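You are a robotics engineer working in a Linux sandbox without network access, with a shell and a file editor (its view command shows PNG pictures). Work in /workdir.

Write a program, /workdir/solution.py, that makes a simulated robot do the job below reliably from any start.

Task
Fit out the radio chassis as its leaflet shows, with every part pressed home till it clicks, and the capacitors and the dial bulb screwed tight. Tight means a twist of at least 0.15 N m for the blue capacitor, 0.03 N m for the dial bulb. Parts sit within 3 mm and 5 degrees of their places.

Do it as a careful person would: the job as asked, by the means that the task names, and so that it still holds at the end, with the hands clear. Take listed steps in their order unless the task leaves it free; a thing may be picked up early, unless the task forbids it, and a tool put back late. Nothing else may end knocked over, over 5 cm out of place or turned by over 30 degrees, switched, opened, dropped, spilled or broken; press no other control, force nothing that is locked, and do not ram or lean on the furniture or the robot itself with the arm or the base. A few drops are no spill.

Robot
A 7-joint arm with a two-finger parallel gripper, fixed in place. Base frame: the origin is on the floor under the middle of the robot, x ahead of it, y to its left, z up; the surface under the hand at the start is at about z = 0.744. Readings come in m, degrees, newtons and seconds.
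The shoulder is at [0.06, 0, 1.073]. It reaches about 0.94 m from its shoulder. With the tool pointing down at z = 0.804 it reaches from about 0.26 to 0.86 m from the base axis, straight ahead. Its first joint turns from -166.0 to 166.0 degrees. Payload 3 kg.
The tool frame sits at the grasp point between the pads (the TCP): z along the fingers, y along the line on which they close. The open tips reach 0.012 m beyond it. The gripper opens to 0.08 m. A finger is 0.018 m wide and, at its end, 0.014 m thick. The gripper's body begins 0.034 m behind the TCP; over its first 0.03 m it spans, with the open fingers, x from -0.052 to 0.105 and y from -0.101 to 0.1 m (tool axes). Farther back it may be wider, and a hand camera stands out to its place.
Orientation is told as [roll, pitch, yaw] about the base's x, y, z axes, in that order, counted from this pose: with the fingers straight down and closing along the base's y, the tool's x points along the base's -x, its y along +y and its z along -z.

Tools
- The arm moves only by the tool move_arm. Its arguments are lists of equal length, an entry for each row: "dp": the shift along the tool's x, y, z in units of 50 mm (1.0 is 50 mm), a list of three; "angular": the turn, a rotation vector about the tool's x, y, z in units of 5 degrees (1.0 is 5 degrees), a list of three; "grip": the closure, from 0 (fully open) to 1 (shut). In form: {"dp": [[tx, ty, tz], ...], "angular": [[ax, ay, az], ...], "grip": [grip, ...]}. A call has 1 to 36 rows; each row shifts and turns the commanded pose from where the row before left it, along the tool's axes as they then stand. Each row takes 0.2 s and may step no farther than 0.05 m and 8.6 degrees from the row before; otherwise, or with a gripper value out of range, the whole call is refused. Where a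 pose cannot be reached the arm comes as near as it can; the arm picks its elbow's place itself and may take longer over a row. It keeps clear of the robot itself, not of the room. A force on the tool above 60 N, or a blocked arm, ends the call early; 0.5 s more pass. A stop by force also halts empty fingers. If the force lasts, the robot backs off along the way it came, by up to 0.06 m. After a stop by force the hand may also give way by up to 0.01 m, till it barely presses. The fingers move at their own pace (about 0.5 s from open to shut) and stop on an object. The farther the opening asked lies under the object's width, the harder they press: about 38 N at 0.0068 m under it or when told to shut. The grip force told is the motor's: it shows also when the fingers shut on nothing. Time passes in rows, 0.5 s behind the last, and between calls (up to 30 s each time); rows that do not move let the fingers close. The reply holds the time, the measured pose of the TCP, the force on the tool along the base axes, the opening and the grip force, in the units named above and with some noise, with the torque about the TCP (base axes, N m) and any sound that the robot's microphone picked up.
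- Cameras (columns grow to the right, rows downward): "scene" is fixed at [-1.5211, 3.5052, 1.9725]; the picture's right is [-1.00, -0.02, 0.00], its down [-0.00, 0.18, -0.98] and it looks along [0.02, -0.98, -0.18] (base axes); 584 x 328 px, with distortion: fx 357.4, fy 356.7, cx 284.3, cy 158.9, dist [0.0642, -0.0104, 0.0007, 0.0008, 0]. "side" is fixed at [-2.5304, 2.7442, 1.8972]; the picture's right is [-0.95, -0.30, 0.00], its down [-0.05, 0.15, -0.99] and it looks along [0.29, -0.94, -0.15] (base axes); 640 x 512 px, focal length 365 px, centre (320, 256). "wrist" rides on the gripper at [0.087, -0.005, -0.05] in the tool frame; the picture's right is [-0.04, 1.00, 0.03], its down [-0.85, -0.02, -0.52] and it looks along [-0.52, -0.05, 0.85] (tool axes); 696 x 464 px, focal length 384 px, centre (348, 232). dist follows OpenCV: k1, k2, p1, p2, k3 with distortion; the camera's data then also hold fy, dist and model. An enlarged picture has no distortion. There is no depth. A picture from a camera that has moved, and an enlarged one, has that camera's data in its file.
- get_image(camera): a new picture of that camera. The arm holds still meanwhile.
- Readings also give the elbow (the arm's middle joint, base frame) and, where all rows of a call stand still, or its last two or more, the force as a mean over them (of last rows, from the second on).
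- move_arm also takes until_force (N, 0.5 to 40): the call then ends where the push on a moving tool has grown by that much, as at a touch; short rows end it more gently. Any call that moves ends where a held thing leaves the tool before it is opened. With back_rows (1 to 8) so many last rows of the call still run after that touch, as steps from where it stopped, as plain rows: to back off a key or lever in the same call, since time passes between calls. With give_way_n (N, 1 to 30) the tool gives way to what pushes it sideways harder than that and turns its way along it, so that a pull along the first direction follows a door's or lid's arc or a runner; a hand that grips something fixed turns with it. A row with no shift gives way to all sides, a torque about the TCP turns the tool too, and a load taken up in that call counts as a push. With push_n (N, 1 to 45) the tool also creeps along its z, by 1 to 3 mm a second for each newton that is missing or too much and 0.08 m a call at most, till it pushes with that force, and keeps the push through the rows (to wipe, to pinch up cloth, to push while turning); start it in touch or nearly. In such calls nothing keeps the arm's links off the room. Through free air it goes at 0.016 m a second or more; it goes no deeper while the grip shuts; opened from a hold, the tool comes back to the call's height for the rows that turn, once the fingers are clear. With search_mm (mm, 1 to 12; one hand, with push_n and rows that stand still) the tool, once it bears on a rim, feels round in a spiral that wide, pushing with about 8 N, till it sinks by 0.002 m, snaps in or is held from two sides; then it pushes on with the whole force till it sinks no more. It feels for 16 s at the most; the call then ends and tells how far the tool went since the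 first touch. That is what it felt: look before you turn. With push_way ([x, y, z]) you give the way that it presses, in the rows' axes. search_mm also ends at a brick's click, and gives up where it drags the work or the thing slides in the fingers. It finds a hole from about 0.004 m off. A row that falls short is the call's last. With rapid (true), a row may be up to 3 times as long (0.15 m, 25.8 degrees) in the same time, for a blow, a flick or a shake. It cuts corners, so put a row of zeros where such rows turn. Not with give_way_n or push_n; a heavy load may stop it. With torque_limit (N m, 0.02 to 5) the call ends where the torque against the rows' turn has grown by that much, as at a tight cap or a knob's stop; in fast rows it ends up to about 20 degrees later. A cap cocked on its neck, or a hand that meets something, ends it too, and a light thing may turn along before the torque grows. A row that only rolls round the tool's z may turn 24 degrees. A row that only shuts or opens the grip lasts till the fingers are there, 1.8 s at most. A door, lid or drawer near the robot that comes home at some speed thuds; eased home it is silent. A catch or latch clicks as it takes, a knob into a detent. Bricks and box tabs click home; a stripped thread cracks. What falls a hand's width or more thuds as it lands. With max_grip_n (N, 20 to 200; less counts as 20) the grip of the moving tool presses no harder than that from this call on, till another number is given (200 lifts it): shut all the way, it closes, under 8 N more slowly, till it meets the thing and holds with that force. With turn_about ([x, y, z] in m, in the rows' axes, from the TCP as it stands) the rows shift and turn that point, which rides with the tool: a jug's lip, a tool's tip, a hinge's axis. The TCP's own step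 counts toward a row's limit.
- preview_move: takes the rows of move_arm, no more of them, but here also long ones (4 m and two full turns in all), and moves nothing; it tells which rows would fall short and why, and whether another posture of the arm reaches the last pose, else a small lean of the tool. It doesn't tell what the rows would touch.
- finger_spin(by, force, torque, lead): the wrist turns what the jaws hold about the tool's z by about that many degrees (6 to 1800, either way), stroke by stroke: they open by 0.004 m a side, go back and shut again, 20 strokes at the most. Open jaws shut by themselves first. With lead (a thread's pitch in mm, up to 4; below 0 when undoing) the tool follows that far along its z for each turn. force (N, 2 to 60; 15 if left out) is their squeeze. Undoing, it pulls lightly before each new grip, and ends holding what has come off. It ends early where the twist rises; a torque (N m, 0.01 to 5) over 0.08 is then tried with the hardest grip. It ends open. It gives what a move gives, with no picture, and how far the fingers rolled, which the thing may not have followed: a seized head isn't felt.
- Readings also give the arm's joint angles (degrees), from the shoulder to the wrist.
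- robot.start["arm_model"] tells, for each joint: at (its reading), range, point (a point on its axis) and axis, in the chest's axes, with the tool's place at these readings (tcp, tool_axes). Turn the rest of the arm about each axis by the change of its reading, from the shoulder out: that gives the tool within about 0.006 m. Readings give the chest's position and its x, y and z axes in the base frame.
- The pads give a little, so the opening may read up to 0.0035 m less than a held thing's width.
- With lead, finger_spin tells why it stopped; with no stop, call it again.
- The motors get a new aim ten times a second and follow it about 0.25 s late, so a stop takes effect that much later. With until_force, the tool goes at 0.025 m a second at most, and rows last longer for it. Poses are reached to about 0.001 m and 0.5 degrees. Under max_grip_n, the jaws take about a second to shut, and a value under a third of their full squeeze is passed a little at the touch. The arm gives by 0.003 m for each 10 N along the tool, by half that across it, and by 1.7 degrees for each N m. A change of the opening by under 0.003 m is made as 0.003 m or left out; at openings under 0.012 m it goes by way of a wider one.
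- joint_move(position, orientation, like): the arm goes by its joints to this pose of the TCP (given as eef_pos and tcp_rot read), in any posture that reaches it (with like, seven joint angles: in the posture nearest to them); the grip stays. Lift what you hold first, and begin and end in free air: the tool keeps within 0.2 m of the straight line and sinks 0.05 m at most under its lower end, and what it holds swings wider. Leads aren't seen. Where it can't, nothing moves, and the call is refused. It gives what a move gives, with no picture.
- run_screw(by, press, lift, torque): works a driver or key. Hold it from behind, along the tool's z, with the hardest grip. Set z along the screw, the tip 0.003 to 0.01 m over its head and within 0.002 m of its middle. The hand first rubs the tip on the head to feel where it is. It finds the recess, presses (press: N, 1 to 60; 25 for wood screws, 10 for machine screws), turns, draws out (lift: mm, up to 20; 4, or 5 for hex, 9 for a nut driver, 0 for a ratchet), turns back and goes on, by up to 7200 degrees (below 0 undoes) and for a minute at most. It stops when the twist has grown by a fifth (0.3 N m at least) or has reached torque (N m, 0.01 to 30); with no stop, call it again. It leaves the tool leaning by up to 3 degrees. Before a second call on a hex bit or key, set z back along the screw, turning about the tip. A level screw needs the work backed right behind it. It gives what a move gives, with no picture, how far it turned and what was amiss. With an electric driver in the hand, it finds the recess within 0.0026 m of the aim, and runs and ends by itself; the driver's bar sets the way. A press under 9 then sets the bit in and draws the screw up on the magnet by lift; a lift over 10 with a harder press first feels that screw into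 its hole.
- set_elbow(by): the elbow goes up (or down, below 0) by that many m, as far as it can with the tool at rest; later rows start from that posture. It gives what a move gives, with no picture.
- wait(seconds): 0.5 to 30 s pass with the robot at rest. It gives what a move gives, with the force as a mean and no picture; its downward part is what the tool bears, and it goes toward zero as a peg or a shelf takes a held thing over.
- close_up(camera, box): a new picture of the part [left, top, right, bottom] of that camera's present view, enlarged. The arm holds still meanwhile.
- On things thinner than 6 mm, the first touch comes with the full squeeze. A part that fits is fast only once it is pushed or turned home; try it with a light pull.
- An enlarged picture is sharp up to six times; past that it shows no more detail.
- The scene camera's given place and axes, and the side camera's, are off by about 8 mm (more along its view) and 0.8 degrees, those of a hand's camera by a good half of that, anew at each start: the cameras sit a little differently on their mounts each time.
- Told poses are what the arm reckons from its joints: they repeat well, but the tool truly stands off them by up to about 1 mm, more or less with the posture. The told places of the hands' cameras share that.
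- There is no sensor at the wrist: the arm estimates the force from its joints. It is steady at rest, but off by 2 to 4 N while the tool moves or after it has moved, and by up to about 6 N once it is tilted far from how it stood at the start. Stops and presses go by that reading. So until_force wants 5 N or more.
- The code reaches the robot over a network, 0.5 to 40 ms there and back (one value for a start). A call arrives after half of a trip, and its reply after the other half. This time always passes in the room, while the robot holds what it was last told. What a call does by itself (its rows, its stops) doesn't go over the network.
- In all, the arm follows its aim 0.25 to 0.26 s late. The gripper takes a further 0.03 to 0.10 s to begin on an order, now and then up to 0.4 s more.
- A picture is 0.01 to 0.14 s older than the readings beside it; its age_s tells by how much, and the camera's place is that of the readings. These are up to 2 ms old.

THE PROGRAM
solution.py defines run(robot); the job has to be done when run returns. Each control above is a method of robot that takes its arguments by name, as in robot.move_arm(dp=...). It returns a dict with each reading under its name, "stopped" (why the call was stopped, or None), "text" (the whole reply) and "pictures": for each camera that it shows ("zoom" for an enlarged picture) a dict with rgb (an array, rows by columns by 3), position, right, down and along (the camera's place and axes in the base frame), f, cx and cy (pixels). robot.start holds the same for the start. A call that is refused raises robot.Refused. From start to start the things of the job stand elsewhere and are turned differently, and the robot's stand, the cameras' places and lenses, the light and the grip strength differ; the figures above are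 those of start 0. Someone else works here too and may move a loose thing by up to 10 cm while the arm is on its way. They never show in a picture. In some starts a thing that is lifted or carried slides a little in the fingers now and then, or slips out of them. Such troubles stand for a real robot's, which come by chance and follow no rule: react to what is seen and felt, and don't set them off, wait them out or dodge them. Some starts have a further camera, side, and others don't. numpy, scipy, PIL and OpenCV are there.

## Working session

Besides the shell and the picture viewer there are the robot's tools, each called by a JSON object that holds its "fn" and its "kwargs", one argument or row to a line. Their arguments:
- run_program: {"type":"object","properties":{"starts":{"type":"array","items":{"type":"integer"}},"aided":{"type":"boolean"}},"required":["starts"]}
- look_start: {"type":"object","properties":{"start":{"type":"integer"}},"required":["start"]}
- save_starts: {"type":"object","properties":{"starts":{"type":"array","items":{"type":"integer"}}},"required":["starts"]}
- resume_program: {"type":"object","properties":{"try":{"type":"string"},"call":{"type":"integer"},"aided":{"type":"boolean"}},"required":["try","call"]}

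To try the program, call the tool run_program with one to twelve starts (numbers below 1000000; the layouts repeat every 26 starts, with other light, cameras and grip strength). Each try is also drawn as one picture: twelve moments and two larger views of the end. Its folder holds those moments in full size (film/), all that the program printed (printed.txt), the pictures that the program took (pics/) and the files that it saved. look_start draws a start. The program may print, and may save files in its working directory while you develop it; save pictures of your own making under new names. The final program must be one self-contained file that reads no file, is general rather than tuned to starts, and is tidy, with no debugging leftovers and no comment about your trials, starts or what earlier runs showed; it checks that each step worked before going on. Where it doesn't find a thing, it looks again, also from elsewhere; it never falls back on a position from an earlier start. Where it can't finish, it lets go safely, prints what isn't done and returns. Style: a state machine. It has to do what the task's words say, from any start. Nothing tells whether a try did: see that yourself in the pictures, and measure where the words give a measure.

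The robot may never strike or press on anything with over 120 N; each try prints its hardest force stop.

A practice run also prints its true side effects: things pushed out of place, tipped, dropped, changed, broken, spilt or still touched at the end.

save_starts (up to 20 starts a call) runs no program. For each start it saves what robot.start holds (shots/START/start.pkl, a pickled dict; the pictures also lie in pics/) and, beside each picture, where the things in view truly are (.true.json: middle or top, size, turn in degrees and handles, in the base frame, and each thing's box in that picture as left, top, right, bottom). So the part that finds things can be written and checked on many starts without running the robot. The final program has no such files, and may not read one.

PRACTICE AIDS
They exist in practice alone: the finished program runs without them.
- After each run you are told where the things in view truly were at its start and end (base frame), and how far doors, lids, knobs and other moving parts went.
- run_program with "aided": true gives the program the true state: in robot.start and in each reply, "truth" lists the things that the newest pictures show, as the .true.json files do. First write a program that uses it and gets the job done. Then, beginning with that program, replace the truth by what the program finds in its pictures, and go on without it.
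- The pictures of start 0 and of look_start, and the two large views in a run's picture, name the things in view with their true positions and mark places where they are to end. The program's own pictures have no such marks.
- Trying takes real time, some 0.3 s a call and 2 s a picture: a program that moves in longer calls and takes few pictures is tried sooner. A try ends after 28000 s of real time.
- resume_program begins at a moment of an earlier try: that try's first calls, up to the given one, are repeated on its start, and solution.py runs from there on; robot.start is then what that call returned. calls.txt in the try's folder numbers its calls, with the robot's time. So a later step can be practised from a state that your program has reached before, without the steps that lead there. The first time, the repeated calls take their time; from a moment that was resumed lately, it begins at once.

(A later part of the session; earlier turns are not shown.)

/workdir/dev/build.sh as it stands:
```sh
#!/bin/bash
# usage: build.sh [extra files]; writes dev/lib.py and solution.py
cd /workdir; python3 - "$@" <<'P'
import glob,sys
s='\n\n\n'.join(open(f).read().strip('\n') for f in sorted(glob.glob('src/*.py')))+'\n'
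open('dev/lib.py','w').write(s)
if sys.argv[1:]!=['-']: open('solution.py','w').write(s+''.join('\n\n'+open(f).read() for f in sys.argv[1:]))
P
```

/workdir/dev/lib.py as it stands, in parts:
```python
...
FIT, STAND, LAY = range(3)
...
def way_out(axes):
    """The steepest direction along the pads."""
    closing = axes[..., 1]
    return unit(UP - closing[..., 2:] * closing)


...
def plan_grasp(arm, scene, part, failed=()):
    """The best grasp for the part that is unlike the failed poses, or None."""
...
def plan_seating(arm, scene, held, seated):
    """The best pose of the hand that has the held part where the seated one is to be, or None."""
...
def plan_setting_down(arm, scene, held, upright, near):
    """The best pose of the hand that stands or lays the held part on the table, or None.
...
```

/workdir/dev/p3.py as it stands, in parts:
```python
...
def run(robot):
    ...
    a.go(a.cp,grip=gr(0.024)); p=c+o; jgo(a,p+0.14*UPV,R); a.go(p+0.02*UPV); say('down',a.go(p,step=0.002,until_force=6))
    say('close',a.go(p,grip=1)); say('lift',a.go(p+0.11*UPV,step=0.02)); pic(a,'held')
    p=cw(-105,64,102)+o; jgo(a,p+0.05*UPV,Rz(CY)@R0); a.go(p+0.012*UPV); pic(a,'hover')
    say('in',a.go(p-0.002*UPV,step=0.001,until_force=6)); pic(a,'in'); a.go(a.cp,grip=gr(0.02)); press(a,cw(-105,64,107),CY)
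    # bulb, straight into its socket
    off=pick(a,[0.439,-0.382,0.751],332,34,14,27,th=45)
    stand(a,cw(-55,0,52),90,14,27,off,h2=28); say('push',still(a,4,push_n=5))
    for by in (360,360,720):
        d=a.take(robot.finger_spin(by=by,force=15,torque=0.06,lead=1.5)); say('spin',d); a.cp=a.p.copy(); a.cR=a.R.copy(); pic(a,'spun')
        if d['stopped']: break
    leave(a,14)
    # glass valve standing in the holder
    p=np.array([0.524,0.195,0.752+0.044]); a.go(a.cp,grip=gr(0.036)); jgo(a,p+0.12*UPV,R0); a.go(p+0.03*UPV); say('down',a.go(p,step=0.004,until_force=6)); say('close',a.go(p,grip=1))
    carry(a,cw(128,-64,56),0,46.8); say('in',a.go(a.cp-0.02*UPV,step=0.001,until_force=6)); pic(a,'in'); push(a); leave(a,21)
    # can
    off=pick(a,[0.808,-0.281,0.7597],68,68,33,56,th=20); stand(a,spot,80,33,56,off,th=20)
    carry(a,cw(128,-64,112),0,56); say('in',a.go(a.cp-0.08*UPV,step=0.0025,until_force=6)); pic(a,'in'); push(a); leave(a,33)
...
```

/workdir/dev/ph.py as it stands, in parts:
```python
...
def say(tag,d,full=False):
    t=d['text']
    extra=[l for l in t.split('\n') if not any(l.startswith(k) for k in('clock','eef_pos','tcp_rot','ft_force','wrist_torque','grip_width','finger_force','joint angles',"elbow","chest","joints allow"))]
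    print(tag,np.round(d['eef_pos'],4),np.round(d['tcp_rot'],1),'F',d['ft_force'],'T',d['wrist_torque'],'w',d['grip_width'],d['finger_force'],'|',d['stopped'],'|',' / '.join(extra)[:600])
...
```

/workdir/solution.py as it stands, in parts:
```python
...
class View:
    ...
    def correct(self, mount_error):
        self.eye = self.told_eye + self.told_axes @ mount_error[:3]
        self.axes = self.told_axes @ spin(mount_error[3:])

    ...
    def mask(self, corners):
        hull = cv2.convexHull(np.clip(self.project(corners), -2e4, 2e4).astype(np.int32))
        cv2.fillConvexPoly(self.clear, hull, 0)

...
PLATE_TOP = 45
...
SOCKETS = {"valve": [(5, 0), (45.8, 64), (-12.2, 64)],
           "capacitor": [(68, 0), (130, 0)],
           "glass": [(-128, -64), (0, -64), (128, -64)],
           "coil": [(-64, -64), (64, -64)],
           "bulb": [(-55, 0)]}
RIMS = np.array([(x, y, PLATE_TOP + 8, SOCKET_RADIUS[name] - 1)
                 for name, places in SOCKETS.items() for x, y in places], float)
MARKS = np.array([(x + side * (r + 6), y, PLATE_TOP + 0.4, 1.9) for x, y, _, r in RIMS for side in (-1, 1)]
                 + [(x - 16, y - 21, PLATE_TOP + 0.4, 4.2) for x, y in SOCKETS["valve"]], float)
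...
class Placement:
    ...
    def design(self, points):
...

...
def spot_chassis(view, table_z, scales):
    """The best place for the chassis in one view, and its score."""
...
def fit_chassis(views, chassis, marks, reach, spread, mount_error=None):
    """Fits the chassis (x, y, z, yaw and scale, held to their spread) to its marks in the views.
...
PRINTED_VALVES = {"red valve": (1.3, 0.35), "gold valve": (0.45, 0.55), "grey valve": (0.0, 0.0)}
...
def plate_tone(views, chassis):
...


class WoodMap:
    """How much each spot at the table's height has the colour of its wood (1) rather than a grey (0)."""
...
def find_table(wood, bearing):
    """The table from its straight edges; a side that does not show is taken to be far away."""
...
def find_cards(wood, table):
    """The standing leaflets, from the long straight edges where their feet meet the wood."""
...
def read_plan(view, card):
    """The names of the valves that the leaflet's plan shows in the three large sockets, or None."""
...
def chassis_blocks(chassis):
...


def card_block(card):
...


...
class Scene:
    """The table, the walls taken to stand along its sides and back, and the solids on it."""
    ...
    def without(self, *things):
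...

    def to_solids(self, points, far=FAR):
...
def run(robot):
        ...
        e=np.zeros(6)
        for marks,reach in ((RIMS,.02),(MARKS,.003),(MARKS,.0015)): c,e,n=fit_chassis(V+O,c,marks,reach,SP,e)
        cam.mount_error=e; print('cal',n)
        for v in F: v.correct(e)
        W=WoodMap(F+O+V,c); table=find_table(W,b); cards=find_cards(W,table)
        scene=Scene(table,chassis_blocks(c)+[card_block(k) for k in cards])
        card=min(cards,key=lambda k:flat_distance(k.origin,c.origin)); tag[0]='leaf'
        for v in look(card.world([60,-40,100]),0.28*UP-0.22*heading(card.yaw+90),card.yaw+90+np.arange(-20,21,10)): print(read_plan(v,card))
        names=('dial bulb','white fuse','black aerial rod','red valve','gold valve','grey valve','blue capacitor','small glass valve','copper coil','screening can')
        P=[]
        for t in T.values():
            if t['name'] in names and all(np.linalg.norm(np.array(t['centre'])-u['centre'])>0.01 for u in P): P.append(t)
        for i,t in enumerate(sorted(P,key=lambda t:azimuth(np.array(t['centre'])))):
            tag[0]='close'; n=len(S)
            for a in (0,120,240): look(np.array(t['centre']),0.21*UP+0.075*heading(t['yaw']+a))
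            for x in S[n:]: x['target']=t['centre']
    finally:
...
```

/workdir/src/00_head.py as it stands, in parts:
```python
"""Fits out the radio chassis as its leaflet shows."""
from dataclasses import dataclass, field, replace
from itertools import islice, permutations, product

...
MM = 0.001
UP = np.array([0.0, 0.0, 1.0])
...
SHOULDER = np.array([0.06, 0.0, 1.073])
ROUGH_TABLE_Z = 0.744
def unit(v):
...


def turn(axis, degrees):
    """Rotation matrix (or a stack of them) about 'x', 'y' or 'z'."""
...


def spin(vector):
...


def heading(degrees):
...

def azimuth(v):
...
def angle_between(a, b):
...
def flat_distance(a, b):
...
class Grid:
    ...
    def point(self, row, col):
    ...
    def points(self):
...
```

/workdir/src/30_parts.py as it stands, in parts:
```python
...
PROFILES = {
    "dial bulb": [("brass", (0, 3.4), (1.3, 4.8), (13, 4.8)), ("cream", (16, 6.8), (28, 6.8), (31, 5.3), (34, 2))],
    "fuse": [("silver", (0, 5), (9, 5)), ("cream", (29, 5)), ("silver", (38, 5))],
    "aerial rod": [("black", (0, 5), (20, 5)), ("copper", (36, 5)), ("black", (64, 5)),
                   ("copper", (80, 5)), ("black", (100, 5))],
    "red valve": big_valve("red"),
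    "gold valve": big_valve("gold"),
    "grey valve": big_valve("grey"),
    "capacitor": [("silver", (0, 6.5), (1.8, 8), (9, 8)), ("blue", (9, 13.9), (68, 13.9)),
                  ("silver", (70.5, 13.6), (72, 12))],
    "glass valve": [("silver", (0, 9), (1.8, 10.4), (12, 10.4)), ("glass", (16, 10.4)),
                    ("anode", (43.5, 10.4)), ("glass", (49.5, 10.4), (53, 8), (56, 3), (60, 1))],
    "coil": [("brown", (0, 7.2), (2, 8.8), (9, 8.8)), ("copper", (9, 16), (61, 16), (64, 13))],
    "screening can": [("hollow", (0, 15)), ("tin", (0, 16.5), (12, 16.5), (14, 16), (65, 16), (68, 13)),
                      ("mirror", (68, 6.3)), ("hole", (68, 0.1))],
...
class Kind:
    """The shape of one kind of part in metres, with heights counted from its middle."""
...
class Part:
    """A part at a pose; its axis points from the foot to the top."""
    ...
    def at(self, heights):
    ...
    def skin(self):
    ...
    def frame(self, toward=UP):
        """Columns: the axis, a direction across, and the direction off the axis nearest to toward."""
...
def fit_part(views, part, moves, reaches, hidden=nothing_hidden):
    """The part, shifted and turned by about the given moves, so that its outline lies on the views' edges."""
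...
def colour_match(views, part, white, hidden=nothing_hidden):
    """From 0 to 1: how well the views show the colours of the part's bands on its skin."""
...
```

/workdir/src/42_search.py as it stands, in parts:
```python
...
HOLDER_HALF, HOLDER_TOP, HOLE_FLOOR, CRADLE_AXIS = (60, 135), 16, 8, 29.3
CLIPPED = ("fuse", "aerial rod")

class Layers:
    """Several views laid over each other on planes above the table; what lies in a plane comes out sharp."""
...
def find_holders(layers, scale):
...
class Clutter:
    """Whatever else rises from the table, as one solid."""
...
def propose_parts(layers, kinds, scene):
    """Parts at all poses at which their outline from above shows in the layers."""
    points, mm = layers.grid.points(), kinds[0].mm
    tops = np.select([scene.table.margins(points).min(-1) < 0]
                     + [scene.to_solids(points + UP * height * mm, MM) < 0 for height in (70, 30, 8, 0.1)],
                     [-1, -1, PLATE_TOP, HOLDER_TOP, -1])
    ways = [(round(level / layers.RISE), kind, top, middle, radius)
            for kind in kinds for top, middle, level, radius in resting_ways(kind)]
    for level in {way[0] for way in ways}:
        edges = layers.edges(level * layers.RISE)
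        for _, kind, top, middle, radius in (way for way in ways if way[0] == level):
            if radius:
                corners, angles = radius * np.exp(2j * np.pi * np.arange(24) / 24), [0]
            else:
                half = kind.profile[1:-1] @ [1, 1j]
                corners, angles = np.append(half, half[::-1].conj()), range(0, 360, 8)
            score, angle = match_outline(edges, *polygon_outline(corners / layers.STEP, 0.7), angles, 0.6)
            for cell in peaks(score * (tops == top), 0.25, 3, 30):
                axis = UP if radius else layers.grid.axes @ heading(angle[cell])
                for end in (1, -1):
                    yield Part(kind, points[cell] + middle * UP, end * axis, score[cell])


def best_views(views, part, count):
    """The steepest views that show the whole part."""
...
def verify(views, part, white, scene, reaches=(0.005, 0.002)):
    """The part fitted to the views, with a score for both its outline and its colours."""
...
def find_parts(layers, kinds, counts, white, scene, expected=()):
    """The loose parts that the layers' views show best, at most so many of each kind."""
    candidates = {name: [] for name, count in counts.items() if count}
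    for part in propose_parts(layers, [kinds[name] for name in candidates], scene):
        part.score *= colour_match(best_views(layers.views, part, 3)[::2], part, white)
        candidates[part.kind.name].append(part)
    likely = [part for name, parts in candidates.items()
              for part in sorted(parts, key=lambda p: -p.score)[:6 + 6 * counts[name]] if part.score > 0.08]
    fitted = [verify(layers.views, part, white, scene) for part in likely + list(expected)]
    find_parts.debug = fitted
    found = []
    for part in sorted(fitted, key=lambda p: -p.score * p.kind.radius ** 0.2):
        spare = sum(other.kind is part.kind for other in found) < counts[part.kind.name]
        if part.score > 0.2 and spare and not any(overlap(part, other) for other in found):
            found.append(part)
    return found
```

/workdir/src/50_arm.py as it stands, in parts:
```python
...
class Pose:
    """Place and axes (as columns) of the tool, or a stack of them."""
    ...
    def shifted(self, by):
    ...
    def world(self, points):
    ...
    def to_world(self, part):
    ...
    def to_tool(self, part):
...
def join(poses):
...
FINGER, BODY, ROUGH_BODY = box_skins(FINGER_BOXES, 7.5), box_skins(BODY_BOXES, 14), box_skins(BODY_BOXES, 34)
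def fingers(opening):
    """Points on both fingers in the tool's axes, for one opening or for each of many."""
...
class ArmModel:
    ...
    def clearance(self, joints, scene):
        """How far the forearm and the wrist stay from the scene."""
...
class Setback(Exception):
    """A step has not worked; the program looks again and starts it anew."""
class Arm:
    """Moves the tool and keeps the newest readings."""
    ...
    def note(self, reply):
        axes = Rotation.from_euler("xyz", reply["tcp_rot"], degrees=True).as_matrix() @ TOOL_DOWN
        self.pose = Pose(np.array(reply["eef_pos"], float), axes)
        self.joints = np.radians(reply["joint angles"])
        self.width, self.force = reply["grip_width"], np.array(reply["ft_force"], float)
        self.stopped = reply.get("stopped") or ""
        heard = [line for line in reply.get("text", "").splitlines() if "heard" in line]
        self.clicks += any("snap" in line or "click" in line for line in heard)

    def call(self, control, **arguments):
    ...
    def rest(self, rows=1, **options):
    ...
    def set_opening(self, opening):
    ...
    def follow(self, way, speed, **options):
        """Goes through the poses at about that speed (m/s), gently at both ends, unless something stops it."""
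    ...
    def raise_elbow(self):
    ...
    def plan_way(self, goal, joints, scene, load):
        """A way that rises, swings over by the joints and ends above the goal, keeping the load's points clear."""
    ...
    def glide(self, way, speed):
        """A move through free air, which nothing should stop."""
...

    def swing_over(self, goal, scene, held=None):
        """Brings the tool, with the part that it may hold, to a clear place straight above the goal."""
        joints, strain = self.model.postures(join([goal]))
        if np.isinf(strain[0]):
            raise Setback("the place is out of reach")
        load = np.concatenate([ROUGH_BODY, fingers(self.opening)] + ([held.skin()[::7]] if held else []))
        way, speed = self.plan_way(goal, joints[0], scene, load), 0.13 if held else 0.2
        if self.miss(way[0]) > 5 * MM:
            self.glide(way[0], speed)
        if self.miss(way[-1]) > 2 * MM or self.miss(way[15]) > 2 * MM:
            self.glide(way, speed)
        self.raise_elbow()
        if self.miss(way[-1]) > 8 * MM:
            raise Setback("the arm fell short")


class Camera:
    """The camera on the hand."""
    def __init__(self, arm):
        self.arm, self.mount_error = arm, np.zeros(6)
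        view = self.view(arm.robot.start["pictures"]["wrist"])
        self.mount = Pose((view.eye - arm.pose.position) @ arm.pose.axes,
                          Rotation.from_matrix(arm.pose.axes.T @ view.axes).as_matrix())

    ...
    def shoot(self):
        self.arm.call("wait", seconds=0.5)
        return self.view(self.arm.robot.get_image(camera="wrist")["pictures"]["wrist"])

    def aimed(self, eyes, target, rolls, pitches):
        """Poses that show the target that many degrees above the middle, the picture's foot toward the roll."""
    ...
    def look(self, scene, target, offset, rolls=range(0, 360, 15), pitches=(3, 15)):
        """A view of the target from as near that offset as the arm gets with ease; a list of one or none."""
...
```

```bash
cd /workdir
cat > src/70_bench.py <<'E'
# ---------------------------------------------------------------- keeping track of the bench

@dataclass
class Seat:
    """A place on the chassis (design mm): that of a standing part's foot, or of a lying part's middle."""
    name: str
    place: tuple
    done: bool = False
    setbacks: int = 0


def leaflet_seats(valves):
    """All seats in the order of the leaflet's steps, given the valves that it shows in the large sockets."""
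    def seats(names, sockets, height=48.5):
        return [Seat(name, (x, y, height)) for name, (x, y) in zip(names, SOCKETS[sockets])]

    return (seats(["dial bulb"], "bulb") + [Seat("fuse", (-118, 0, 62)), Seat("aerial rod", (-105, 64, 102))]
            + seats(["capacitor"] * 2, "capacitor") + seats(valves, "valve")
            + seats(["glass valve"] * 3, "glass")
            + seats(["coil"] * 2, "coil") + seats(["screening can"] * 3, "glass", 45.3))


class Bench:
    """What is known of the table and the things on it, and the looks that keep this up to date."""
    FIRST_SPREAD = [0.02, 0.02, 0.01, 0.1, 0.03]
    LATER_SPREAD = [0.01, 0.01, 0.0004, 0.05, 1e-6]

    def __init__(self, arm):
        self.arm, self.camera = arm, Camera(arm)
        self.chassis = self.table = self.kinds = self.white = None
        self.cards, self.holders, self.clutter, self.overviews = [], [], [], []
        self.seats = leaflet_seats(PRINTED_VALVES)
        self.loose = []
        self.just_seen = []
        self.leads = []  # places near which a part went missing

    @property
    def scene(self):
        fitted = [self.seated(seat) for seat in self.seats if seat.done]
        return Scene(self.table, chassis_blocks(self.chassis) + [card_block(card) for card in self.cards]
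                     + self.holders + self.clutter + self.loose + fitted)

    def seated(self, seat):
        kind, place = self.kinds[seat.name], self.chassis.world(seat.place)
        if seat.name in CLIPPED:
            return Part(kind, place, heading(self.chassis.yaw))
        return Part(kind, place + UP * kind.length / 2, UP)

    def missing(self):
        return Counter(seat.name for seat in self.seats if not seat.done) - Counter(p.kind.name for p in self.loose)

    def overlook(self, swing):
        """Finds the chassis, the table and the leaflets roughly, from high above the robot's front."""
        arm, camera = self.arm, self.camera

        def view_from(pose):
            arm.glide(pose, 0.2)
            arm.raise_elbow()
            return camera.shoot()

        high = arm.pose.shifted(UP * (1.22 - arm.pose.position[2]))
        arm.glide(high, 0.15)
        views = [view_from(Pose(turn("z", swing) @ high.position, turn("z", swing + yaw) @ high.axes))
                 for yaw in (0, 70, -70)]
        chassis = max((spot_chassis(view, ROUGH_TABLE_Z, [0.96]) for view in views), key=lambda found: found[1])[0]
        bearing = azimuth(chassis.origin)
        eye = 0.33 * heading(bearing) + 1.33 * UP
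        self.overviews = views + [view_from(camera.aimed(eye, eye + 0.5 * heading(way) - UP, way, 0.0))
                                  for way in bearing + np.array([-55, 0, 55])]
        chassis, _, agreeing = fit_chassis(self.overviews[3:], chassis, RIMS, 0.02, self.FIRST_SPREAD)
        if agreeing < 6:
            raise Setback("the chassis is not seen")
        self.chassis = chassis
        self.map_room(self.overviews)

    def map_room(self, views):
        wood = WoodMap(views, self.chassis)
        self.table = find_table(wood, azimuth(self.chassis.origin))
        self.cards = find_cards(wood, self.table)

    def survey(self):
        """Looks at the whole table from above, and finds from that the camera's true mount and all things."""
        scene, views, bearing = self.scene, [], azimuth(self.chassis.origin)
        for roll, aside, height in ((90, 0.06, 0.22), (0, 0.1, 0.2), (0, -0.06, 0.3), (-80, 0.06, 0.22), (180, 0.06, 0.22)):
            views += self.camera.look(scene, self.chassis.world(UP * PLATE_TOP), height * UP - aside * heading(bearing + roll),
                                      bearing + roll + np.arange(-30, 31, 10))
        for row, y in enumerate(self.table.low[1] + np.array([0.58, 0.43, 0.28, 0.13])):
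            for x in np.arange(min(self.table.high[0], 1) - 0.12 - 0.07 * (row % 2), -0.66, -0.16)[::(-1) ** row]:
                spot = self.table.frame.world([x / MM, y / MM, 0])
                if flat_distance(spot, SHOULDER) < 0.98:
                    views += self.camera.look(scene, spot, 0.38 * UP)
        if not self.kinds:
            self.calibrate(views)
        table = self.table
        layers = Layers(views, table.frame.origin, table.frame.yaw, (-0.72, min(table.high[0], 1)), (table.low[1], table.high[1]))
        self.holders, self.clutter, self.loose, self.leads = find_holders(layers, self.chassis.scale), [], [], []
        self.loose = find_parts(layers, self.kinds, self.missing(), self.white, self.scene)
        self.clutter = [Clutter(layers, self.scene)]

    def calibrate(self, views):
        chassis, error = self.chassis, np.zeros(6)
        for marks, reach in ((RIMS, 0.02), (MARKS, 0.003), (MARKS, 0.0015)):
            chassis, error, agreeing = fit_chassis(views + self.overviews[3:], chassis, marks, reach, self.FIRST_SPREAD, error)
        if agreeing < 40:
            self.chassis = None
            raise Setback("the chassis is not seen clearly")
        self.chassis, self.camera.mount_error = chassis, error
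        for view in self.overviews:
            view.correct(error)
        self.map_room(views + self.overviews)
        self.kinds, self.white = {name: Kind(name, chassis.scale) for name in PROFILES}, plate_tone(views, chassis)

    def read_leaflet(self):
        """Tells whether one of the leaflets has shown which valve goes where."""
        for card, aside in product(sorted(self.cards, key=lambda c: flat_distance(c.origin, self.chassis.origin)), (60, 130)):
            ahead = card.yaw + 90
            for view in self.camera.look(self.scene, card.world([aside, -40, 100]), 0.28 * UP - 0.22 * heading(ahead),
                                         ahead + np.arange(-20, 21, 10)):
                valves = read_plan(view, card)
                if valves:
                    self.seats = leaflet_seats(valves)
                    return True
        return False

    def track_chassis(self, views):
        """Follows the chassis, which may have slid; tells whether the views show it."""
        for first in ([(MARKS, 0.003)], [(MARKS, 0.007)], [(RIMS, 0.02), (MARKS, 0.003)]):
            chassis = replace(self.chassis, origin=self.on_table(self.chassis.origin))
            for marks, reach in first + [(MARKS, 0.0015)]:
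                chassis, _, agreeing = fit_chassis(views, chassis, marks, reach, self.LATER_SPREAD)
            if agreeing >= 3 + len(views):
                self.chassis = chassis
                return True
        return False

    def refind_chassis(self):
        views = self.views_around(self.chassis.origin, 0.34, 0.05, (0, 180))
        if self.track_chassis(views):
            return
        known = self.chassis
        for view in views:
            self.chassis = spot_chassis(view, known.origin[2], [known.scale])[0]
            if self.track_chassis(views):
                return
        self.chassis = known
        raise Setback("the chassis is not seen")

    def on_table(self, point):
        return np.append(point[:2], self.table.frame.origin[2])

    def views_around(self, place, height, aside, bearings):
        scene = self.scene
        return [view for bearing in bearings for view in self.camera.look(scene, place, height * UP + aside * heading(bearing))]

    def update_parts(self, views, place, reach):
        """Finds the parts within reach of the place anew; those that no longer show are taken to be missing."""
        near = [p for p in self.loose if flat_distance(p.centre, place) < reach and len(best_views(views, p, 2)) == 2]
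        self.loose = [p for p in self.loose if p not in near]
        span = (-reach - 0.05, reach + 0.05)
        layers = Layers(views, self.on_table(place), 0.0, span, span)
        self.just_seen = find_parts(layers, self.kinds, self.missing(), self.white, self.scene, near)
        self.loose += self.just_seen
        self.leads += [p.centre for p in near if self.missing()[p.kind.name]]

    def inspect(self, part):
        bearing = azimuth(part.axis if abs(part.axis[2]) < 0.7 else part.centre) + 25
        self.update_parts(self.views_around(part.centre, 0.21, 0.07, (bearing, bearing + 180)), part.centre, 0.075)
        if part in self.loose:
            self.loose.remove(part)
            self.leads.append(part.centre)

    def search(self, place):
        place = self.on_table(place)
        self.update_parts(self.views_around(place, 0.33, 0.09, azimuth(place) + np.arange(45, 360, 90)), place, 0.2)
E
cat > src/80_job.py <<'E'
# ---------------------------------------------------------------- the job

TIGHTENING = {"dial bulb": (15, 0.06), "capacitor": (20, 0.2)}  # squeeze (N) and twist (N m), with a reserve
THREAD_PITCH = 1.5
FIRST_TOUCH = {"dial bulb": 4.1, "fuse": 4.5, "aerial rod": 4.5, "capacitor": 4.1, "glass valve": 7, "coil": 4,
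               "screening can": 11, **dict.fromkeys(PRINTED_VALVES, 7)}  # mm short of the seat
MOST_SETBACKS = 14


class State(Enum):
    OVERLOOK = auto()
    SURVEY = auto()
    READ = auto()
    CHOOSE = auto()
    SEARCH = auto()
    INSPECT = auto()
    PICK = auto()
    SET_DOWN = auto()
    INSERT = auto()
    PRESS = auto()
    SCREW = auto()
    CHECK = auto()
    RECOVER = auto()
    FINISH = auto()
    DONE = auto()


def aim(pose, held, goal):
    """The pose nearest to the given one that has the held part at the goal."""
    axis = pose.axes @ held.axis
    axes = spin(np.cross(axis, goal.axis) * np.sign(axis @ goal.axis)) @ pose.axes
    return Pose(goal.centre - axes @ held.centre, axes)


def apart(a, b):
    """The greater of the distances between the two parts' ends."""
    ends = np.array([-0.5, 0.5]) * a.kind.length
    return np.linalg.norm(a.at(ends) - b.at(ends * np.sign(a.axis @ b.axis)), axis=1).max()


class Job:
    """The state machine; each state is the method of its name, which returns the next state."""

    def __init__(self, robot):
        self.arm = Arm(robot)
        self.bench = Bench(self.arm)
        self.leaflet_read = False
        self.part = self.grasp = None  # the part to be taken next, and how
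        self.held = None  # the part in the hand, in the tool's axes
        self.fumbles = 0  # setbacks since it was taken
        self.failed_grasps = []

    def run(self):
        state = State.OVERLOOK
        while state is not State.DONE:
            try:
                state = getattr(self, state.name.lower())()
            except Setback as setback:
                print(f"{state.name.lower()}: {setback}")
                if state is State.FINISH or not self.seat:
                    break
                self.seat.setbacks += 1
                state = State.RECOVER if self.seat.setbacks <= MOST_SETBACKS else State.FINISH
        left = [seat.name for seat in self.bench.seats if not seat.done]
        print("Not fitted: " + ", ".join(left) if left else "All parts are fitted.")

    @property
    def seat(self):
        return next((seat for seat in self.bench.seats if not seat.done), None)

    # ---- looking

    def overlook(self):
        self.bench.overlook((0, 35, -35)[self.seat.setbacks % 3])
        return State.SURVEY

    def survey(self):
        self.bench.survey()
        return State.CHOOSE

    def read(self):
        self.leaflet_read = self.bench.read_leaflet()
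        if not self.leaflet_read:
            raise Setback("no leaflet shows the chassis")
        return State.CHOOSE

    def inspect(self):
        self.bench.inspect(self.part)
        return State.CHOOSE

    def search(self):
        self.bench.search(self.bench.leads.pop())
        return State.CHOOSE

    def choose(self):
        bench, seat = self.bench, self.seat
        if not seat:
            return State.FINISH
        if not bench.kinds:
            return State.SURVEY if bench.chassis else State.OVERLOOK
        if not self.leaflet_read:
            return State.READ
        if not bench.missing():
            bench.leads.clear()
        if bench.leads:
            return State.SEARCH
        parts = [part for part in bench.loose if part.kind.name == seat.name]
        if not parts:
            seat.setbacks += 4
            return State.SURVEY if seat.setbacks <= MOST_SETBACKS else State.FINISH
        grasps = {part: plan_grasp(self.arm, bench.scene, part, self.failed_grasps) for part in parts}
        self.part = min(parts, key=lambda p: (grasps[p].cost if grasps[p] else 99) - 2 * (p in bench.just_seen))
        self.grasp = grasps[self.part]
        if self.part not in bench.just_seen:
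            return State.INSPECT
        if not self.grasp:
            bench.just_seen = []
            raise Setback(f"the hand does not get at the {seat.name}")
        return State.PICK

    # ---- handling

    def pick(self):
        arm, bench, part, grasp, scene = self.arm, self.bench, self.part, self.grasp, self.bench.scene
        bench.just_seen = []
        self.failed_grasps.append(grasp.pose)
        hover = grasp.pose.shifted(0.04 * way_out(grasp.pose.axes))
        arm.opening = grasp.opening
        arm.swing_over(hover, scene)
        arm.come_down(hover, scene)
        view = bench.camera.shoot()
        seen = fit_part([view], part, np.diag([0.001, 0.001, 0.0002, 0.005, 0.005, 0.01]), (0.003, 0.0015),
                        scene.without(part).hidden)
        seen.score *= colour_match([view], seen, bench.white)
        self.debug_seen = seen
        arm.come_down(grasp.pose, scene)
        arm.set_opening(0)
        if arm.width < 4 * MM:
            arm.set_opening(grasp.opening)
            raise Setback("the fingers shut on nothing")
        held = arm.pose.to_tool(part)
        if arm.width < 2 * part.kind.radius + 2 * MM:
            held = replace(held, centre=held.centre * [1, 0, 1], axis=unit(held.axis * [1, 0, 1]))
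        bench.loose.remove(part)
        self.held, self.fumbles = held, 0
        arm.glide(hover, 0.05)
        self.failed_grasps.pop()
        return State.INSERT if grasp.use == FIT else State.SET_DOWN

    def look_at_held(self):
        """A view from here, with the held part masked, and how far that part has slid in the fingers."""
        view, pose = self.bench.camera.shoot(), self.arm.pose
        expected = pose.to_world(self.held)
        seen = fit_held(view, pose, expected)
        self.held = pose.to_tool(seen)
        view.mask(seen.skin())
        return view, apart(seen, expected)

    def let_go(self, opening):
        self.held = None
        self.arm.set_opening(opening)
        self.arm.glide(self.arm.pose.shifted(0.045 * way_out(self.arm.pose.axes)), 0.07)

    def set_down(self):
        arm, bench, scene = self.arm, self.bench, self.bench.scene
        for _ in range(3):
            near = (arm.pose.position + bench.seated(self.seat).centre) / 2
            move = self.held.axis[2] < -0.5 and self.held.kind.name not in CLIPPED \
                and plan_setting_down(arm, scene, self.held, True, near)
            move = move or plan_setting_down(arm, scene, self.held, False, near)
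            if not move:
                raise Setback("there is no place to set the part down")
            goal = move.pose.to_world(self.held)
            arm.swing_over(move.pose, scene, self.held)
            if goal.axis[2] < 0.7 or self.look_at_held()[1] < 4 * MM:
                break
        pose = aim(move.pose, self.held, goal)
        arm.come_down(pose.shifted(8 * MM * UP), scene, self.held)
        arm.feel(pose.shifted(-1.2 * MM * UP), 0.008)
        bench.loose.append(goal)
        self.let_go(move.opening)
        self.part = goal
        return State.INSPECT

    def insert(self):
        arm, bench, seat = self.arm, self.bench, self.seat
        for _ in range(3):
            seated = bench.seated(seat)
            self.seating = plan_seating(arm, bench.scene, self.held, seated)
            if not self.seating:
                raise Setback("the hand has no room at the seat")
            arm.swing_over(self.seating.pose, bench.scene, self.held)
            view, slid = self.look_at_held()
            if not bench.track_chassis([view]):
                raise Setback("the chassis is not where it was")
            if slid + apart(seated, bench.seated(seat)) < 5 * MM:
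                break
        touch = FIRST_TOUCH[seat.name] * MM
        self.clicks = arm.clicks
        pose = aim(self.seating.pose, self.held, bench.seated(seat))
        arm.come_down(pose.shifted(UP * (touch + 12 * MM)), bench.scene, self.held)
        bench.track_chassis([self.look_at_held()[0]])
        pose = self.seating.pose = aim(self.seating.pose, self.held, bench.seated(seat))
        arm.glide(pose.shifted(UP * (touch + 8 * MM)), 0.02)
        arm.feel(pose.shifted(-2 * MM * UP), 0.007)
        if self.short_of_seat() > touch + 2 * MM:
            raise Setback("the part has not entered its seat")
        return State.SCREW if seat.name in TIGHTENING else State.PRESS

    def short_of_seat(self):
        return self.arm.pose.position[2] - self.seating.pose.position[2]

    def press(self):
        arm = self.arm
        for force in (10, 18, 26, 34, 44):
            if arm.clicks == self.clicks and self.short_of_seat() > -4 * MM:
                arm.rest(4, push_n=force, push_way=(-arm.pose.axes[2]).tolist())
        if arm.clicks == self.clicks:
            raise Setback("the part does not click")
        self.let_go(self.seating.opening)
        return State.CHECK

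    def screw(self):
        arm = self.arm
        squeeze, twist = TIGHTENING[self.seat.name]
        self.held = None
        for _ in range(3):
            arm.call("finger_spin", by=1400, lead=THREAD_PITCH, force=squeeze, torque=twist)
            if "twist" in arm.stopped:
                break
        self.let_go(self.seating.opening)
        return State.CHECK

    def check(self):
        bench, seat = self.bench, self.seat
        view = bench.camera.shoot()
        bench.track_chassis([view])
        self.debug_seen = fit_part([view], bench.seated(seat), np.diag([0.0005, 0.0005, 0.002, 0.02, 0.02, 0.02]), (0.004, 0.0015))
        seat.done = True
        return State.CHOOSE

    def recover(self):
        arm, bench = self.arm, self.bench
        self.fumbles += 1
        if self.held:
            arm.rest(2)
            if arm.width < 4 * MM:
                self.held = None
                bench.leads.append(arm.pose.position)
        if self.held and self.fumbles > 4:
            self.put_down_here()
        elif bench.table and bench.scene.height(arm.pose.position) < 0.16:
            arm.feel(arm.pose.shifted(0.03 * way_out(arm.pose.axes)), 0.025)
        if not self.held:
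            return State.CHOOSE
        return State.INSERT if self.grasp.use == FIT and self.fumbles < 2 else State.SET_DOWN

    def put_down_here(self):
        arm = self.arm
        arm.feel(arm.pose.shifted(-UP * self.bench.scene.height(arm.pose.position)), 0.02)
        self.bench.leads.append(arm.pose.position)
        self.let_go(arm.width + 0.01)

    def finish(self):
        if self.held:
            self.put_down_here()
        self.arm.glide(self.arm.pose.shifted(UP * max(ROUGH_TABLE_Z + 0.3 - self.arm.pose.position[2], 0.01)), 0.1)
        return State.DONE


def run(robot):
    Job(robot).run()
E
python3 - <<'E'
def sub(f,a,b,n=1):
    s=open('/workdir/src/'+f).read(); assert a in s,(f,a); open('/workdir/src/'+f,'w').write(s.replace(a,b,n))
sub('00_head.py','from dataclasses import dataclass, field, replace\n','from collections import Counter\nfrom copy import copy\nfrom dataclasses import dataclass, replace\nfrom enum import Enum, auto\n')
sub('50_arm.py','''    def swing_over(self''','''    def feel(self, way, speed):
        """A move that ends at a touch; tells whether it did."""
        self.follow(way, speed, until_force=7)
        if self.stopped and "force" not in self.stopped:
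            raise Setback(self.stopped)
        return bool(self.stopped)

    def load(self, held):
        return np.concatenate([ROUGH_BODY, fingers(max(self.opening, self.width))] + ([held.skin()[::7]] if held else []))

    def come_down(self, goal, scene, held=None):
        """Goes straight to the goal, and feels its way wherever anything is near."""
        way = goal.shifted(np.linspace(1, 0, 25)[:, None] * (self.pose.position - goal.position))
        free = np.logical_and.accumulate(scene.clearance(way.world(self.load(held)), 0.02).min(1) > 0.015).sum()
        if free > 3:
            self.glide(way[free - 1], 0.1)
        if free < len(way) and self.feel(goal, 0.02):
            raise Setback("the hand met something")

    def swing_over(self''')
sub('50_arm.py','''        load = np.concatenate([ROUGH_BODY, fingers(self.opening)] + ([held.skin()[::7]] if held else []))
        way, speed = self.plan_way(goal, joints[0], scene, load)''','''        way, speed = self.plan_way(goal, joints[0], scene, self.load(held))''')
sub('42_search.py','''    candidates = {name: [] for name, count in counts.items() if count}
''','''    candidates = {name: [] for name in counts}
''')
sub('42_search.py','''    points, mm = layers.grid.points(), kinds[0].mm
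''','''    points = layers.grid.points()
''')
sub('42_search.py','UP * height * mm, MM)','UP * height * MM, MM)')
sub('42_search.py','''    fitted = [verify(layers.views, part, white, scene) for part in likely + list(expected)]
''','''    likely += [replace(part, axis=end * part.axis) for part in expected for end in (1, -1)]
    fitted = [verify(layers.views, part, white, scene) for part in likely if scene.to_solids(part.centre) > 2 * MM]
''')
open('/workdir/src/30_parts.py','a').write('''

def fit_held(view, tool, part):
    """The part as it now lies between the pads; it has slid only if that explains the view clearly better."""
    view = copy(view)
    view.clear = np.full_like(view.clear, 255)
    moves = np.kron(np.eye(2), tool.axes.T)
    firm, loose = (moves * np.array([shift, 0.0003, shift, 0.004, tilt, 0.004])[:, None]
                   for shift, tilt in ((0.0005, 0.012), (0.004, 0.1)))
    stayed = fit_part([view], part, firm, (0.002, 0.001))
    starts = [replace(part, centre=part.centre + tool.axes @ [x, 0, z])
              for x, z in MM * np.array([(0, 0), (4, 0), (-4, 0), (0, 5), (0, -4)])]
    slid = max((fit_part([view], start, loose, (0.005, 0.002, 0.001)) for start in starts), key=lambda p: p.score)
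    return slid if slid.score > max(1.2 * stayed.score, 0.35) else stayed
''')
E
cat > dev/hook.py <<'E'
import pickle, time, sys, os
np.set_printoptions(suppress=True,linewidth=200,precision=3,legacy='1.25')
cv2.setNumThreads(1)
NAMES={'dial bulb':'dial bulb','white fuse':'fuse','black aerial rod':'aerial rod','red valve':'red valve','gold valve':'gold valve','grey valve':'grey valve','blue capacitor':'capacitor','small glass valve':'glass valve','copper coil':'coil','screening can':'screening can'}
class Log:
    f=None; truth=[]; pics=0; calls=0; clock=0; data=[]; state=''; tool=None
def log(*a):
    print(*a,file=Log.f,flush=True)
def plain(p): return p and (p.kind.name,p.centre,p.axis,p.score)
def true_of(p):
    T=[t for t in Log.truth if NAMES.get(t['name'])==p.kind.name]
    return min(T,key=lambda t:np.linalg.norm(p.centre-t['centre'])) if T else None
def err(p,axes=np.eye(3)):
    t=true_of(p); return f"{p.kind.name} s{p.score:.2f} tilt {angle_between(p.axis,UP):.0f}"+(f" (true {t['tilt']}) err {((p.centre-t['centre'])@axes*1000).round(1)}" if t else f' at {p.centre}')
class Proxy:
    def __init__(s,r): s.r=r; s.start=r.start; s.Refused=r.Refused
    def __getattr__(s,n):
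        def f(**k):
            d=getattr(s.r,n)(**k); Log.calls+=1; Log.clock=d.get('clock',Log.clock)
            if n=='get_image': Log.pics+=1; Log.truth=d.get('truth') or []
            else:
                extra=[l for l in d['text'].split('\n') if l and not l.startswith(('clock','eef_pos','tcp_rot','ft_force','wrist_torque','grip_width','finger_force','joint angles','elbow','chest','joints allow'))]
                if d['stopped'] or 'push_n' in k or n=='finger_spin' or any('heard' in l or 'reach' in l or 'short' in l for l in extra):
                    log(f'      #{Log.calls}',n,{a:b for a,b in k.items() if a not in('dp','angular','grip','push_way')},np.array(d['eef_pos'])*1000,'F',d['ft_force'],'T',d['wrist_torque'],'w',d['grip_width'],'|',' / '.join(extra).replace("the force on the tool changed by as much as was asked; the commanded pose now lies on the row's line, as far along as the tool got",'UF')[:400])
            return d
        return f
def hook(job):
    import types
    bench,arm=job.bench,job.arm
    def wrap(name):
        f=getattr(job,name)
        def g():
            Log.state=name
            if name!='choose': log(f'[{Log.clock:.0f}s #{Log.calls} p{Log.pics} cpu{time.process_time():.0f}] {name.upper()}',job.seat and job.seat.name)
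            try: r=f()
            except Setback as e: log('   !! SETBACK',e,arm.pose.position,np.degrees(arm.joints).round()); raise
            if name=='choose' and r is State.PICK:
                plan_grasp(arm,bench.scene,job.part,job.failed_grasps); d=plan_grasp.debug
                log(f'   grasp {job.part.kind.name} use{job.grasp.use} c{job.grasp.cost:.1f} skew{d[1]:.0f} lean{d[2]:.0f} tw{d[3]:.0f} along{d[4]*1000:.0f} roll{d[8]:.0f} bite{d[9]*1000:.0f} w{job.grasp.width*1000:.1f} open{job.grasp.opening*1000:.0f}')
            if name in('inspect','search'):
                for p in bench.just_seen: log('   saw',err(p))
            if name in('inspect','search','survey') and bench.missing(): log('   MISSING',dict(bench.missing()))
            if name=='survey': log('   found',[(p.kind.name,round(p.score,2)) for p in bench.loose],'scale',bench.chassis.scale)
            if name=='read': log('   ',[s.name for s in bench.seats[5:8]])
            if name=='pick' and hasattr(job,'debug_seen'): log('   hover',err(job.debug_seen,arm.pose.axes),'| prior',err(job.part,arm.pose.axes),'| width',arm.width)
            if name=='check': log('   check',err(job.debug_seen),'design',bench.chassis.design(job.debug_seen.centre).round(1))
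            if name in('insert','press') and job.held: log(f'   short {job.short_of_seat()*1000:.1f} aside',((arm.pose.position-job.seating.pose.position)*1000).round(1)[:2])
            return r
        setattr(job,name,g)
    for s in State:
        if s is not State.DONE: wrap(s.name.lower())
    shoot=bench.camera.shoot
    def shoot2():
        v=shoot()
        Log.data.append(dict(pic=Log.pics,call=Log.calls,state=Log.state,p=arm.pose.position,R=arm.pose.axes,w=arm.width,q=arm.joints,truth=Log.truth,held=plain(job.held),part=plain(job.part),seat=job.seat and vars(job.seat).copy(),chassis=bench.chassis and vars(bench.chassis).copy(),err=bench.camera.mount_error,white=bench.white,loose=[plain(p) for p in bench.loose],done=[s.done for s in bench.seats],names=[s.name for s in bench.seats],
            table=bench.table and (vars(bench.table.frame),bench.table.low,bench.table.high),cards=[vars(k) for k in bench.cards],holders=[vars(h.frame) for h in bench.holders]))
        return v
    bench.camera.shoot=shoot2
    lah=job.look_at_held
    def lah2():
        before=arm.pose.to_world(job.held); r=lah(); log('   held',err(arm.pose.to_world(job.held),arm.pose.axes),'| prior',err(before,arm.pose.axes).split('err')[-1],f'slid {r[1]*1000:.1f}'); return r
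    job.look_at_held=lah2
    tc=bench.track_chassis
    def tc2(views):
        c=bench.chassis; r=tc(views); T=[t for t in Log.truth if 'chassis' in t['name']]
        log('   chassis',r,'moved',((bench.chassis.origin-c.origin)*1000).round(1),round(bench.chassis.yaw-c.yaw,2),'err',T and ((bench.chassis.origin-T[0]['centre'])[:2]*1000).round(1)); return r
    bench.track_chassis=tc2
def run(robot):
    Log.f=open('log.txt','w'); job=Job(Proxy(robot)); hook(job)
    try: job.run()
    finally:
        log(f'[{Log.clock:.0f}s #{Log.calls} p{Log.pics} cpu{time.process_time():.0f}] END',[s.name for s in job.bench.seats if not s.done])
        pickle.dump(dict(data=Log.data,start={k:v for k,v in robot.start.items() if k!='pictures'}),open('log.pkl','wb'))
E
dev/build.sh dev/hook.py && python3 -m pyflakes solution.py; python3 -c "import solution"
```

```text
python3.13: No module named pyflakes
```

{"fn": "run_program", "kwargs": {
  "starts": [4,9],
  "aided": true
}}

```text
start 4: the program ran to its end; ended at 660 s after 446 calls; force stops 0; side effects: none; picture: runs/021_start4/film.png
truly, at the start (base frame, m): radio chassis middle [0.499, -0.413, 0.781], turned 51.0 degrees; red valve middle [0.35, -0.17, 0.747], turned 151.0 degrees; gold valve middle [0.702, -0.231, 0.781], turned 92.0 degrees; grey valve middle [0.367, -0.279, 0.747], turned 150.0 degrees; small glass valve middle [0.582, -0.025, 0.741], turned 152.0 degrees; small glass valve middle [0.534, -0.041, 0.741], turned 118.0 degrees; screening can middle [0.321, -0.322, 0.747], turned 108.0 degrees; copper coil middle [0.386, -0.109, 0.746], turned 23.0 degrees; copper coil middle [0.622, -0.241, 0.77], turned 133.0 degrees; black aerial rod middle [0.429, -0.662, 0.759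], turned 54.0 degrees; valve holder middle [0.638, -0.216, 0.738], turned -130.0 degrees; parts holder middle [0.342, -0.6, 0.746], turned -126.0 degrees
truly, at the end (base frame, m): radio chassis middle [0.498, -0.413, 0.781], turned 50.0 degrees; red valve middle [0.35, -0.17, 0.747], turned 151.0 degrees; gold valve middle [0.702, -0.231, 0.781], turned 92.0 degrees; grey valve middle [0.367, -0.279, 0.747], turned 150.0 degrees; small glass valve middle [0.294, -0.192, 0.741], turned 168.0 degrees; small glass valve middle [0.534, -0.041, 0.741], turned 118.0 degrees; screening can middle [0.321, -0.322, 0.747], turned 108.0 degrees; screening can middle [0.141, -0.364, 0.747], turned 61.0 degrees; copper coil middle [0.386, -0.109, 0.746], turned 23.0 degrees; copper coil middle [0.622, -0.241, 0.77], turned 133.0 degrees; blue capacitor middle [0.273, -0.404, 0.744], turned 161.0 degrees; dial bulb middle [0.464, -0.455, 0.794], turned 155.0 degrees; white fuse middle [0.424, -0.503, 0.791], turned -130.0 degrees; black aerial rod middle [0.428, -0.662, 0.759], turned 54.0 degrees; parts holder middle [0.341, -0.599, 0.746], turned -126.0 degrees; radio leaflet middle [0.683, -0.579, 0.862], turned -127.0 degrees
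insert: the chassis is not where it was
insert: the chassis is not where it was
insert: the chassis is not where it was
insert: the chassis is not where it was
insert: the chassis is not where it was
insert: the chassis is not where it was
insert: the chassis is not where it was
insert: the chassis is not where it was
insert: the chassis is not where it was
insert: the chassis is not where it was
insert: the chassis is not where it was
insert: the chassis is not where it was
insert: the chassis is not where it was
insert: the chassis is not where it was
insert: the chassis is not where it was
Not fitted: fuse, aerial rod, capacitor, capacitor, grey valve, gold valve, red valve, glass valve, glass valve, glass valve, coil, coil, screening can, screening can, screening can

start 9: the program ran to its end; ended at 659 s after 443 calls; force stops 0; side effects: none; picture: runs/021_start9/film.png
truly, at the start (base frame, m): radio chassis middle [0.621, 0.061, 0.794], turned -80.0 degrees; red valve middle [0.46, 0.148, 0.76], turned 128.0 degrees; grey valve middle [0.732, 0.426, 0.761], turned 24.0 degrees; gold valve middle [0.49, 0.391, 0.76], turned 44.0 degrees; small glass valve middle [0.771, 0.172, 0.755], turned -178.0 degrees; small glass valve middle [0.773, 0.341, 0.755], turned 146.0 degrees; small glass valve middle [0.727, 0.222, 0.755], turned -120.0 degrees; copper coil middle [0.794, 0.042, 0.76], turned -104.0 degrees; copper coil middle [0.477, 0.289, 0.783], turned 51.0 degrees; blue capacitor middle [0.426, 0.05, 0.758], turned -147.0 degrees; blue capacitor middle [0.454, -0.023, 0.758], turned 136.0 degrees; dial bulb middle [0.753, -0.282, 0.751], turned 98.0 degrees; white fuse middle [0.746, -0.178, 0.772], turned 91.0 degrees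; black aerial rod middle [0.797, -0.177, 0.772], turned 91.0 degrees; valve holder middle [0.482, 0.317, 0.753], turned -108.0 degrees; letter e block middle [0.491, 0.467, 0.756], turned -64.0 degrees
truly, at the end (base frame, m): radio chassis middle [0.621, 0.061, 0.794], turned -80.0 degrees; red valve middle [0.46, 0.148, 0.76], turned 128.0 degrees; grey valve middle [0.732, 0.426, 0.761], turned 24.0 degrees; small glass valve middle [0.771, 0.172, 0.755], turned -178.0 degrees; small glass valve middle [0.773, 0.341, 0.755], turned 146.0 degrees; small glass valve middle [0.727, 0.222, 0.755], turned -120.0 degrees; screening can middle [0.468, -0.159, 0.76], turned 131.0 degrees; copper coil middle [0.794, 0.042, 0.76], turned -104.0 degrees; copper coil middle [0.477, 0.289, 0.783], turned 51.0 degrees; blue capacitor middle [0.426, 0.05, 0.758], turned -147.0 degrees; blue capacitor middle [0.454, -0.023, 0.758], turned 136.0 degrees; dial bulb middle [0.612, 0.112, 0.806], turned 164.0 degrees; white fuse middle [0.602, 0.171, 0.808], turned 100.0 degrees; valve holder middle [0.482, 0.317, 0.753], turned -108.0 degrees; red locking wedge middle [0.626, 0.392, 0.764], turned -39.0 degrees; radio leaflet middle [0.93, 0.102, 0.871], turned -79.0 degrees
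insert: the chassis is not where it was
insert: the chassis is not where it was
insert: the chassis is not where it was
insert: the chassis is not where it was
insert: the chassis is not where it was
insert: the chassis is not where it was
insert: the chassis is not where it was
insert: the chassis is not where it was
insert: the chassis is not where it was
insert: the chassis is not where it was
insert: the chassis is not where it was
insert: the chassis is not where it was
insert: the chassis is not where it was
insert: the chassis is not where it was
insert: the chassis is not where it was
Not fitted: fuse, aerial rod, capacitor, capacitor, gold valve, grey valve, red valve, glass valve, glass valve, glass valve, coil, coil, screening can, screening can, screening can
```

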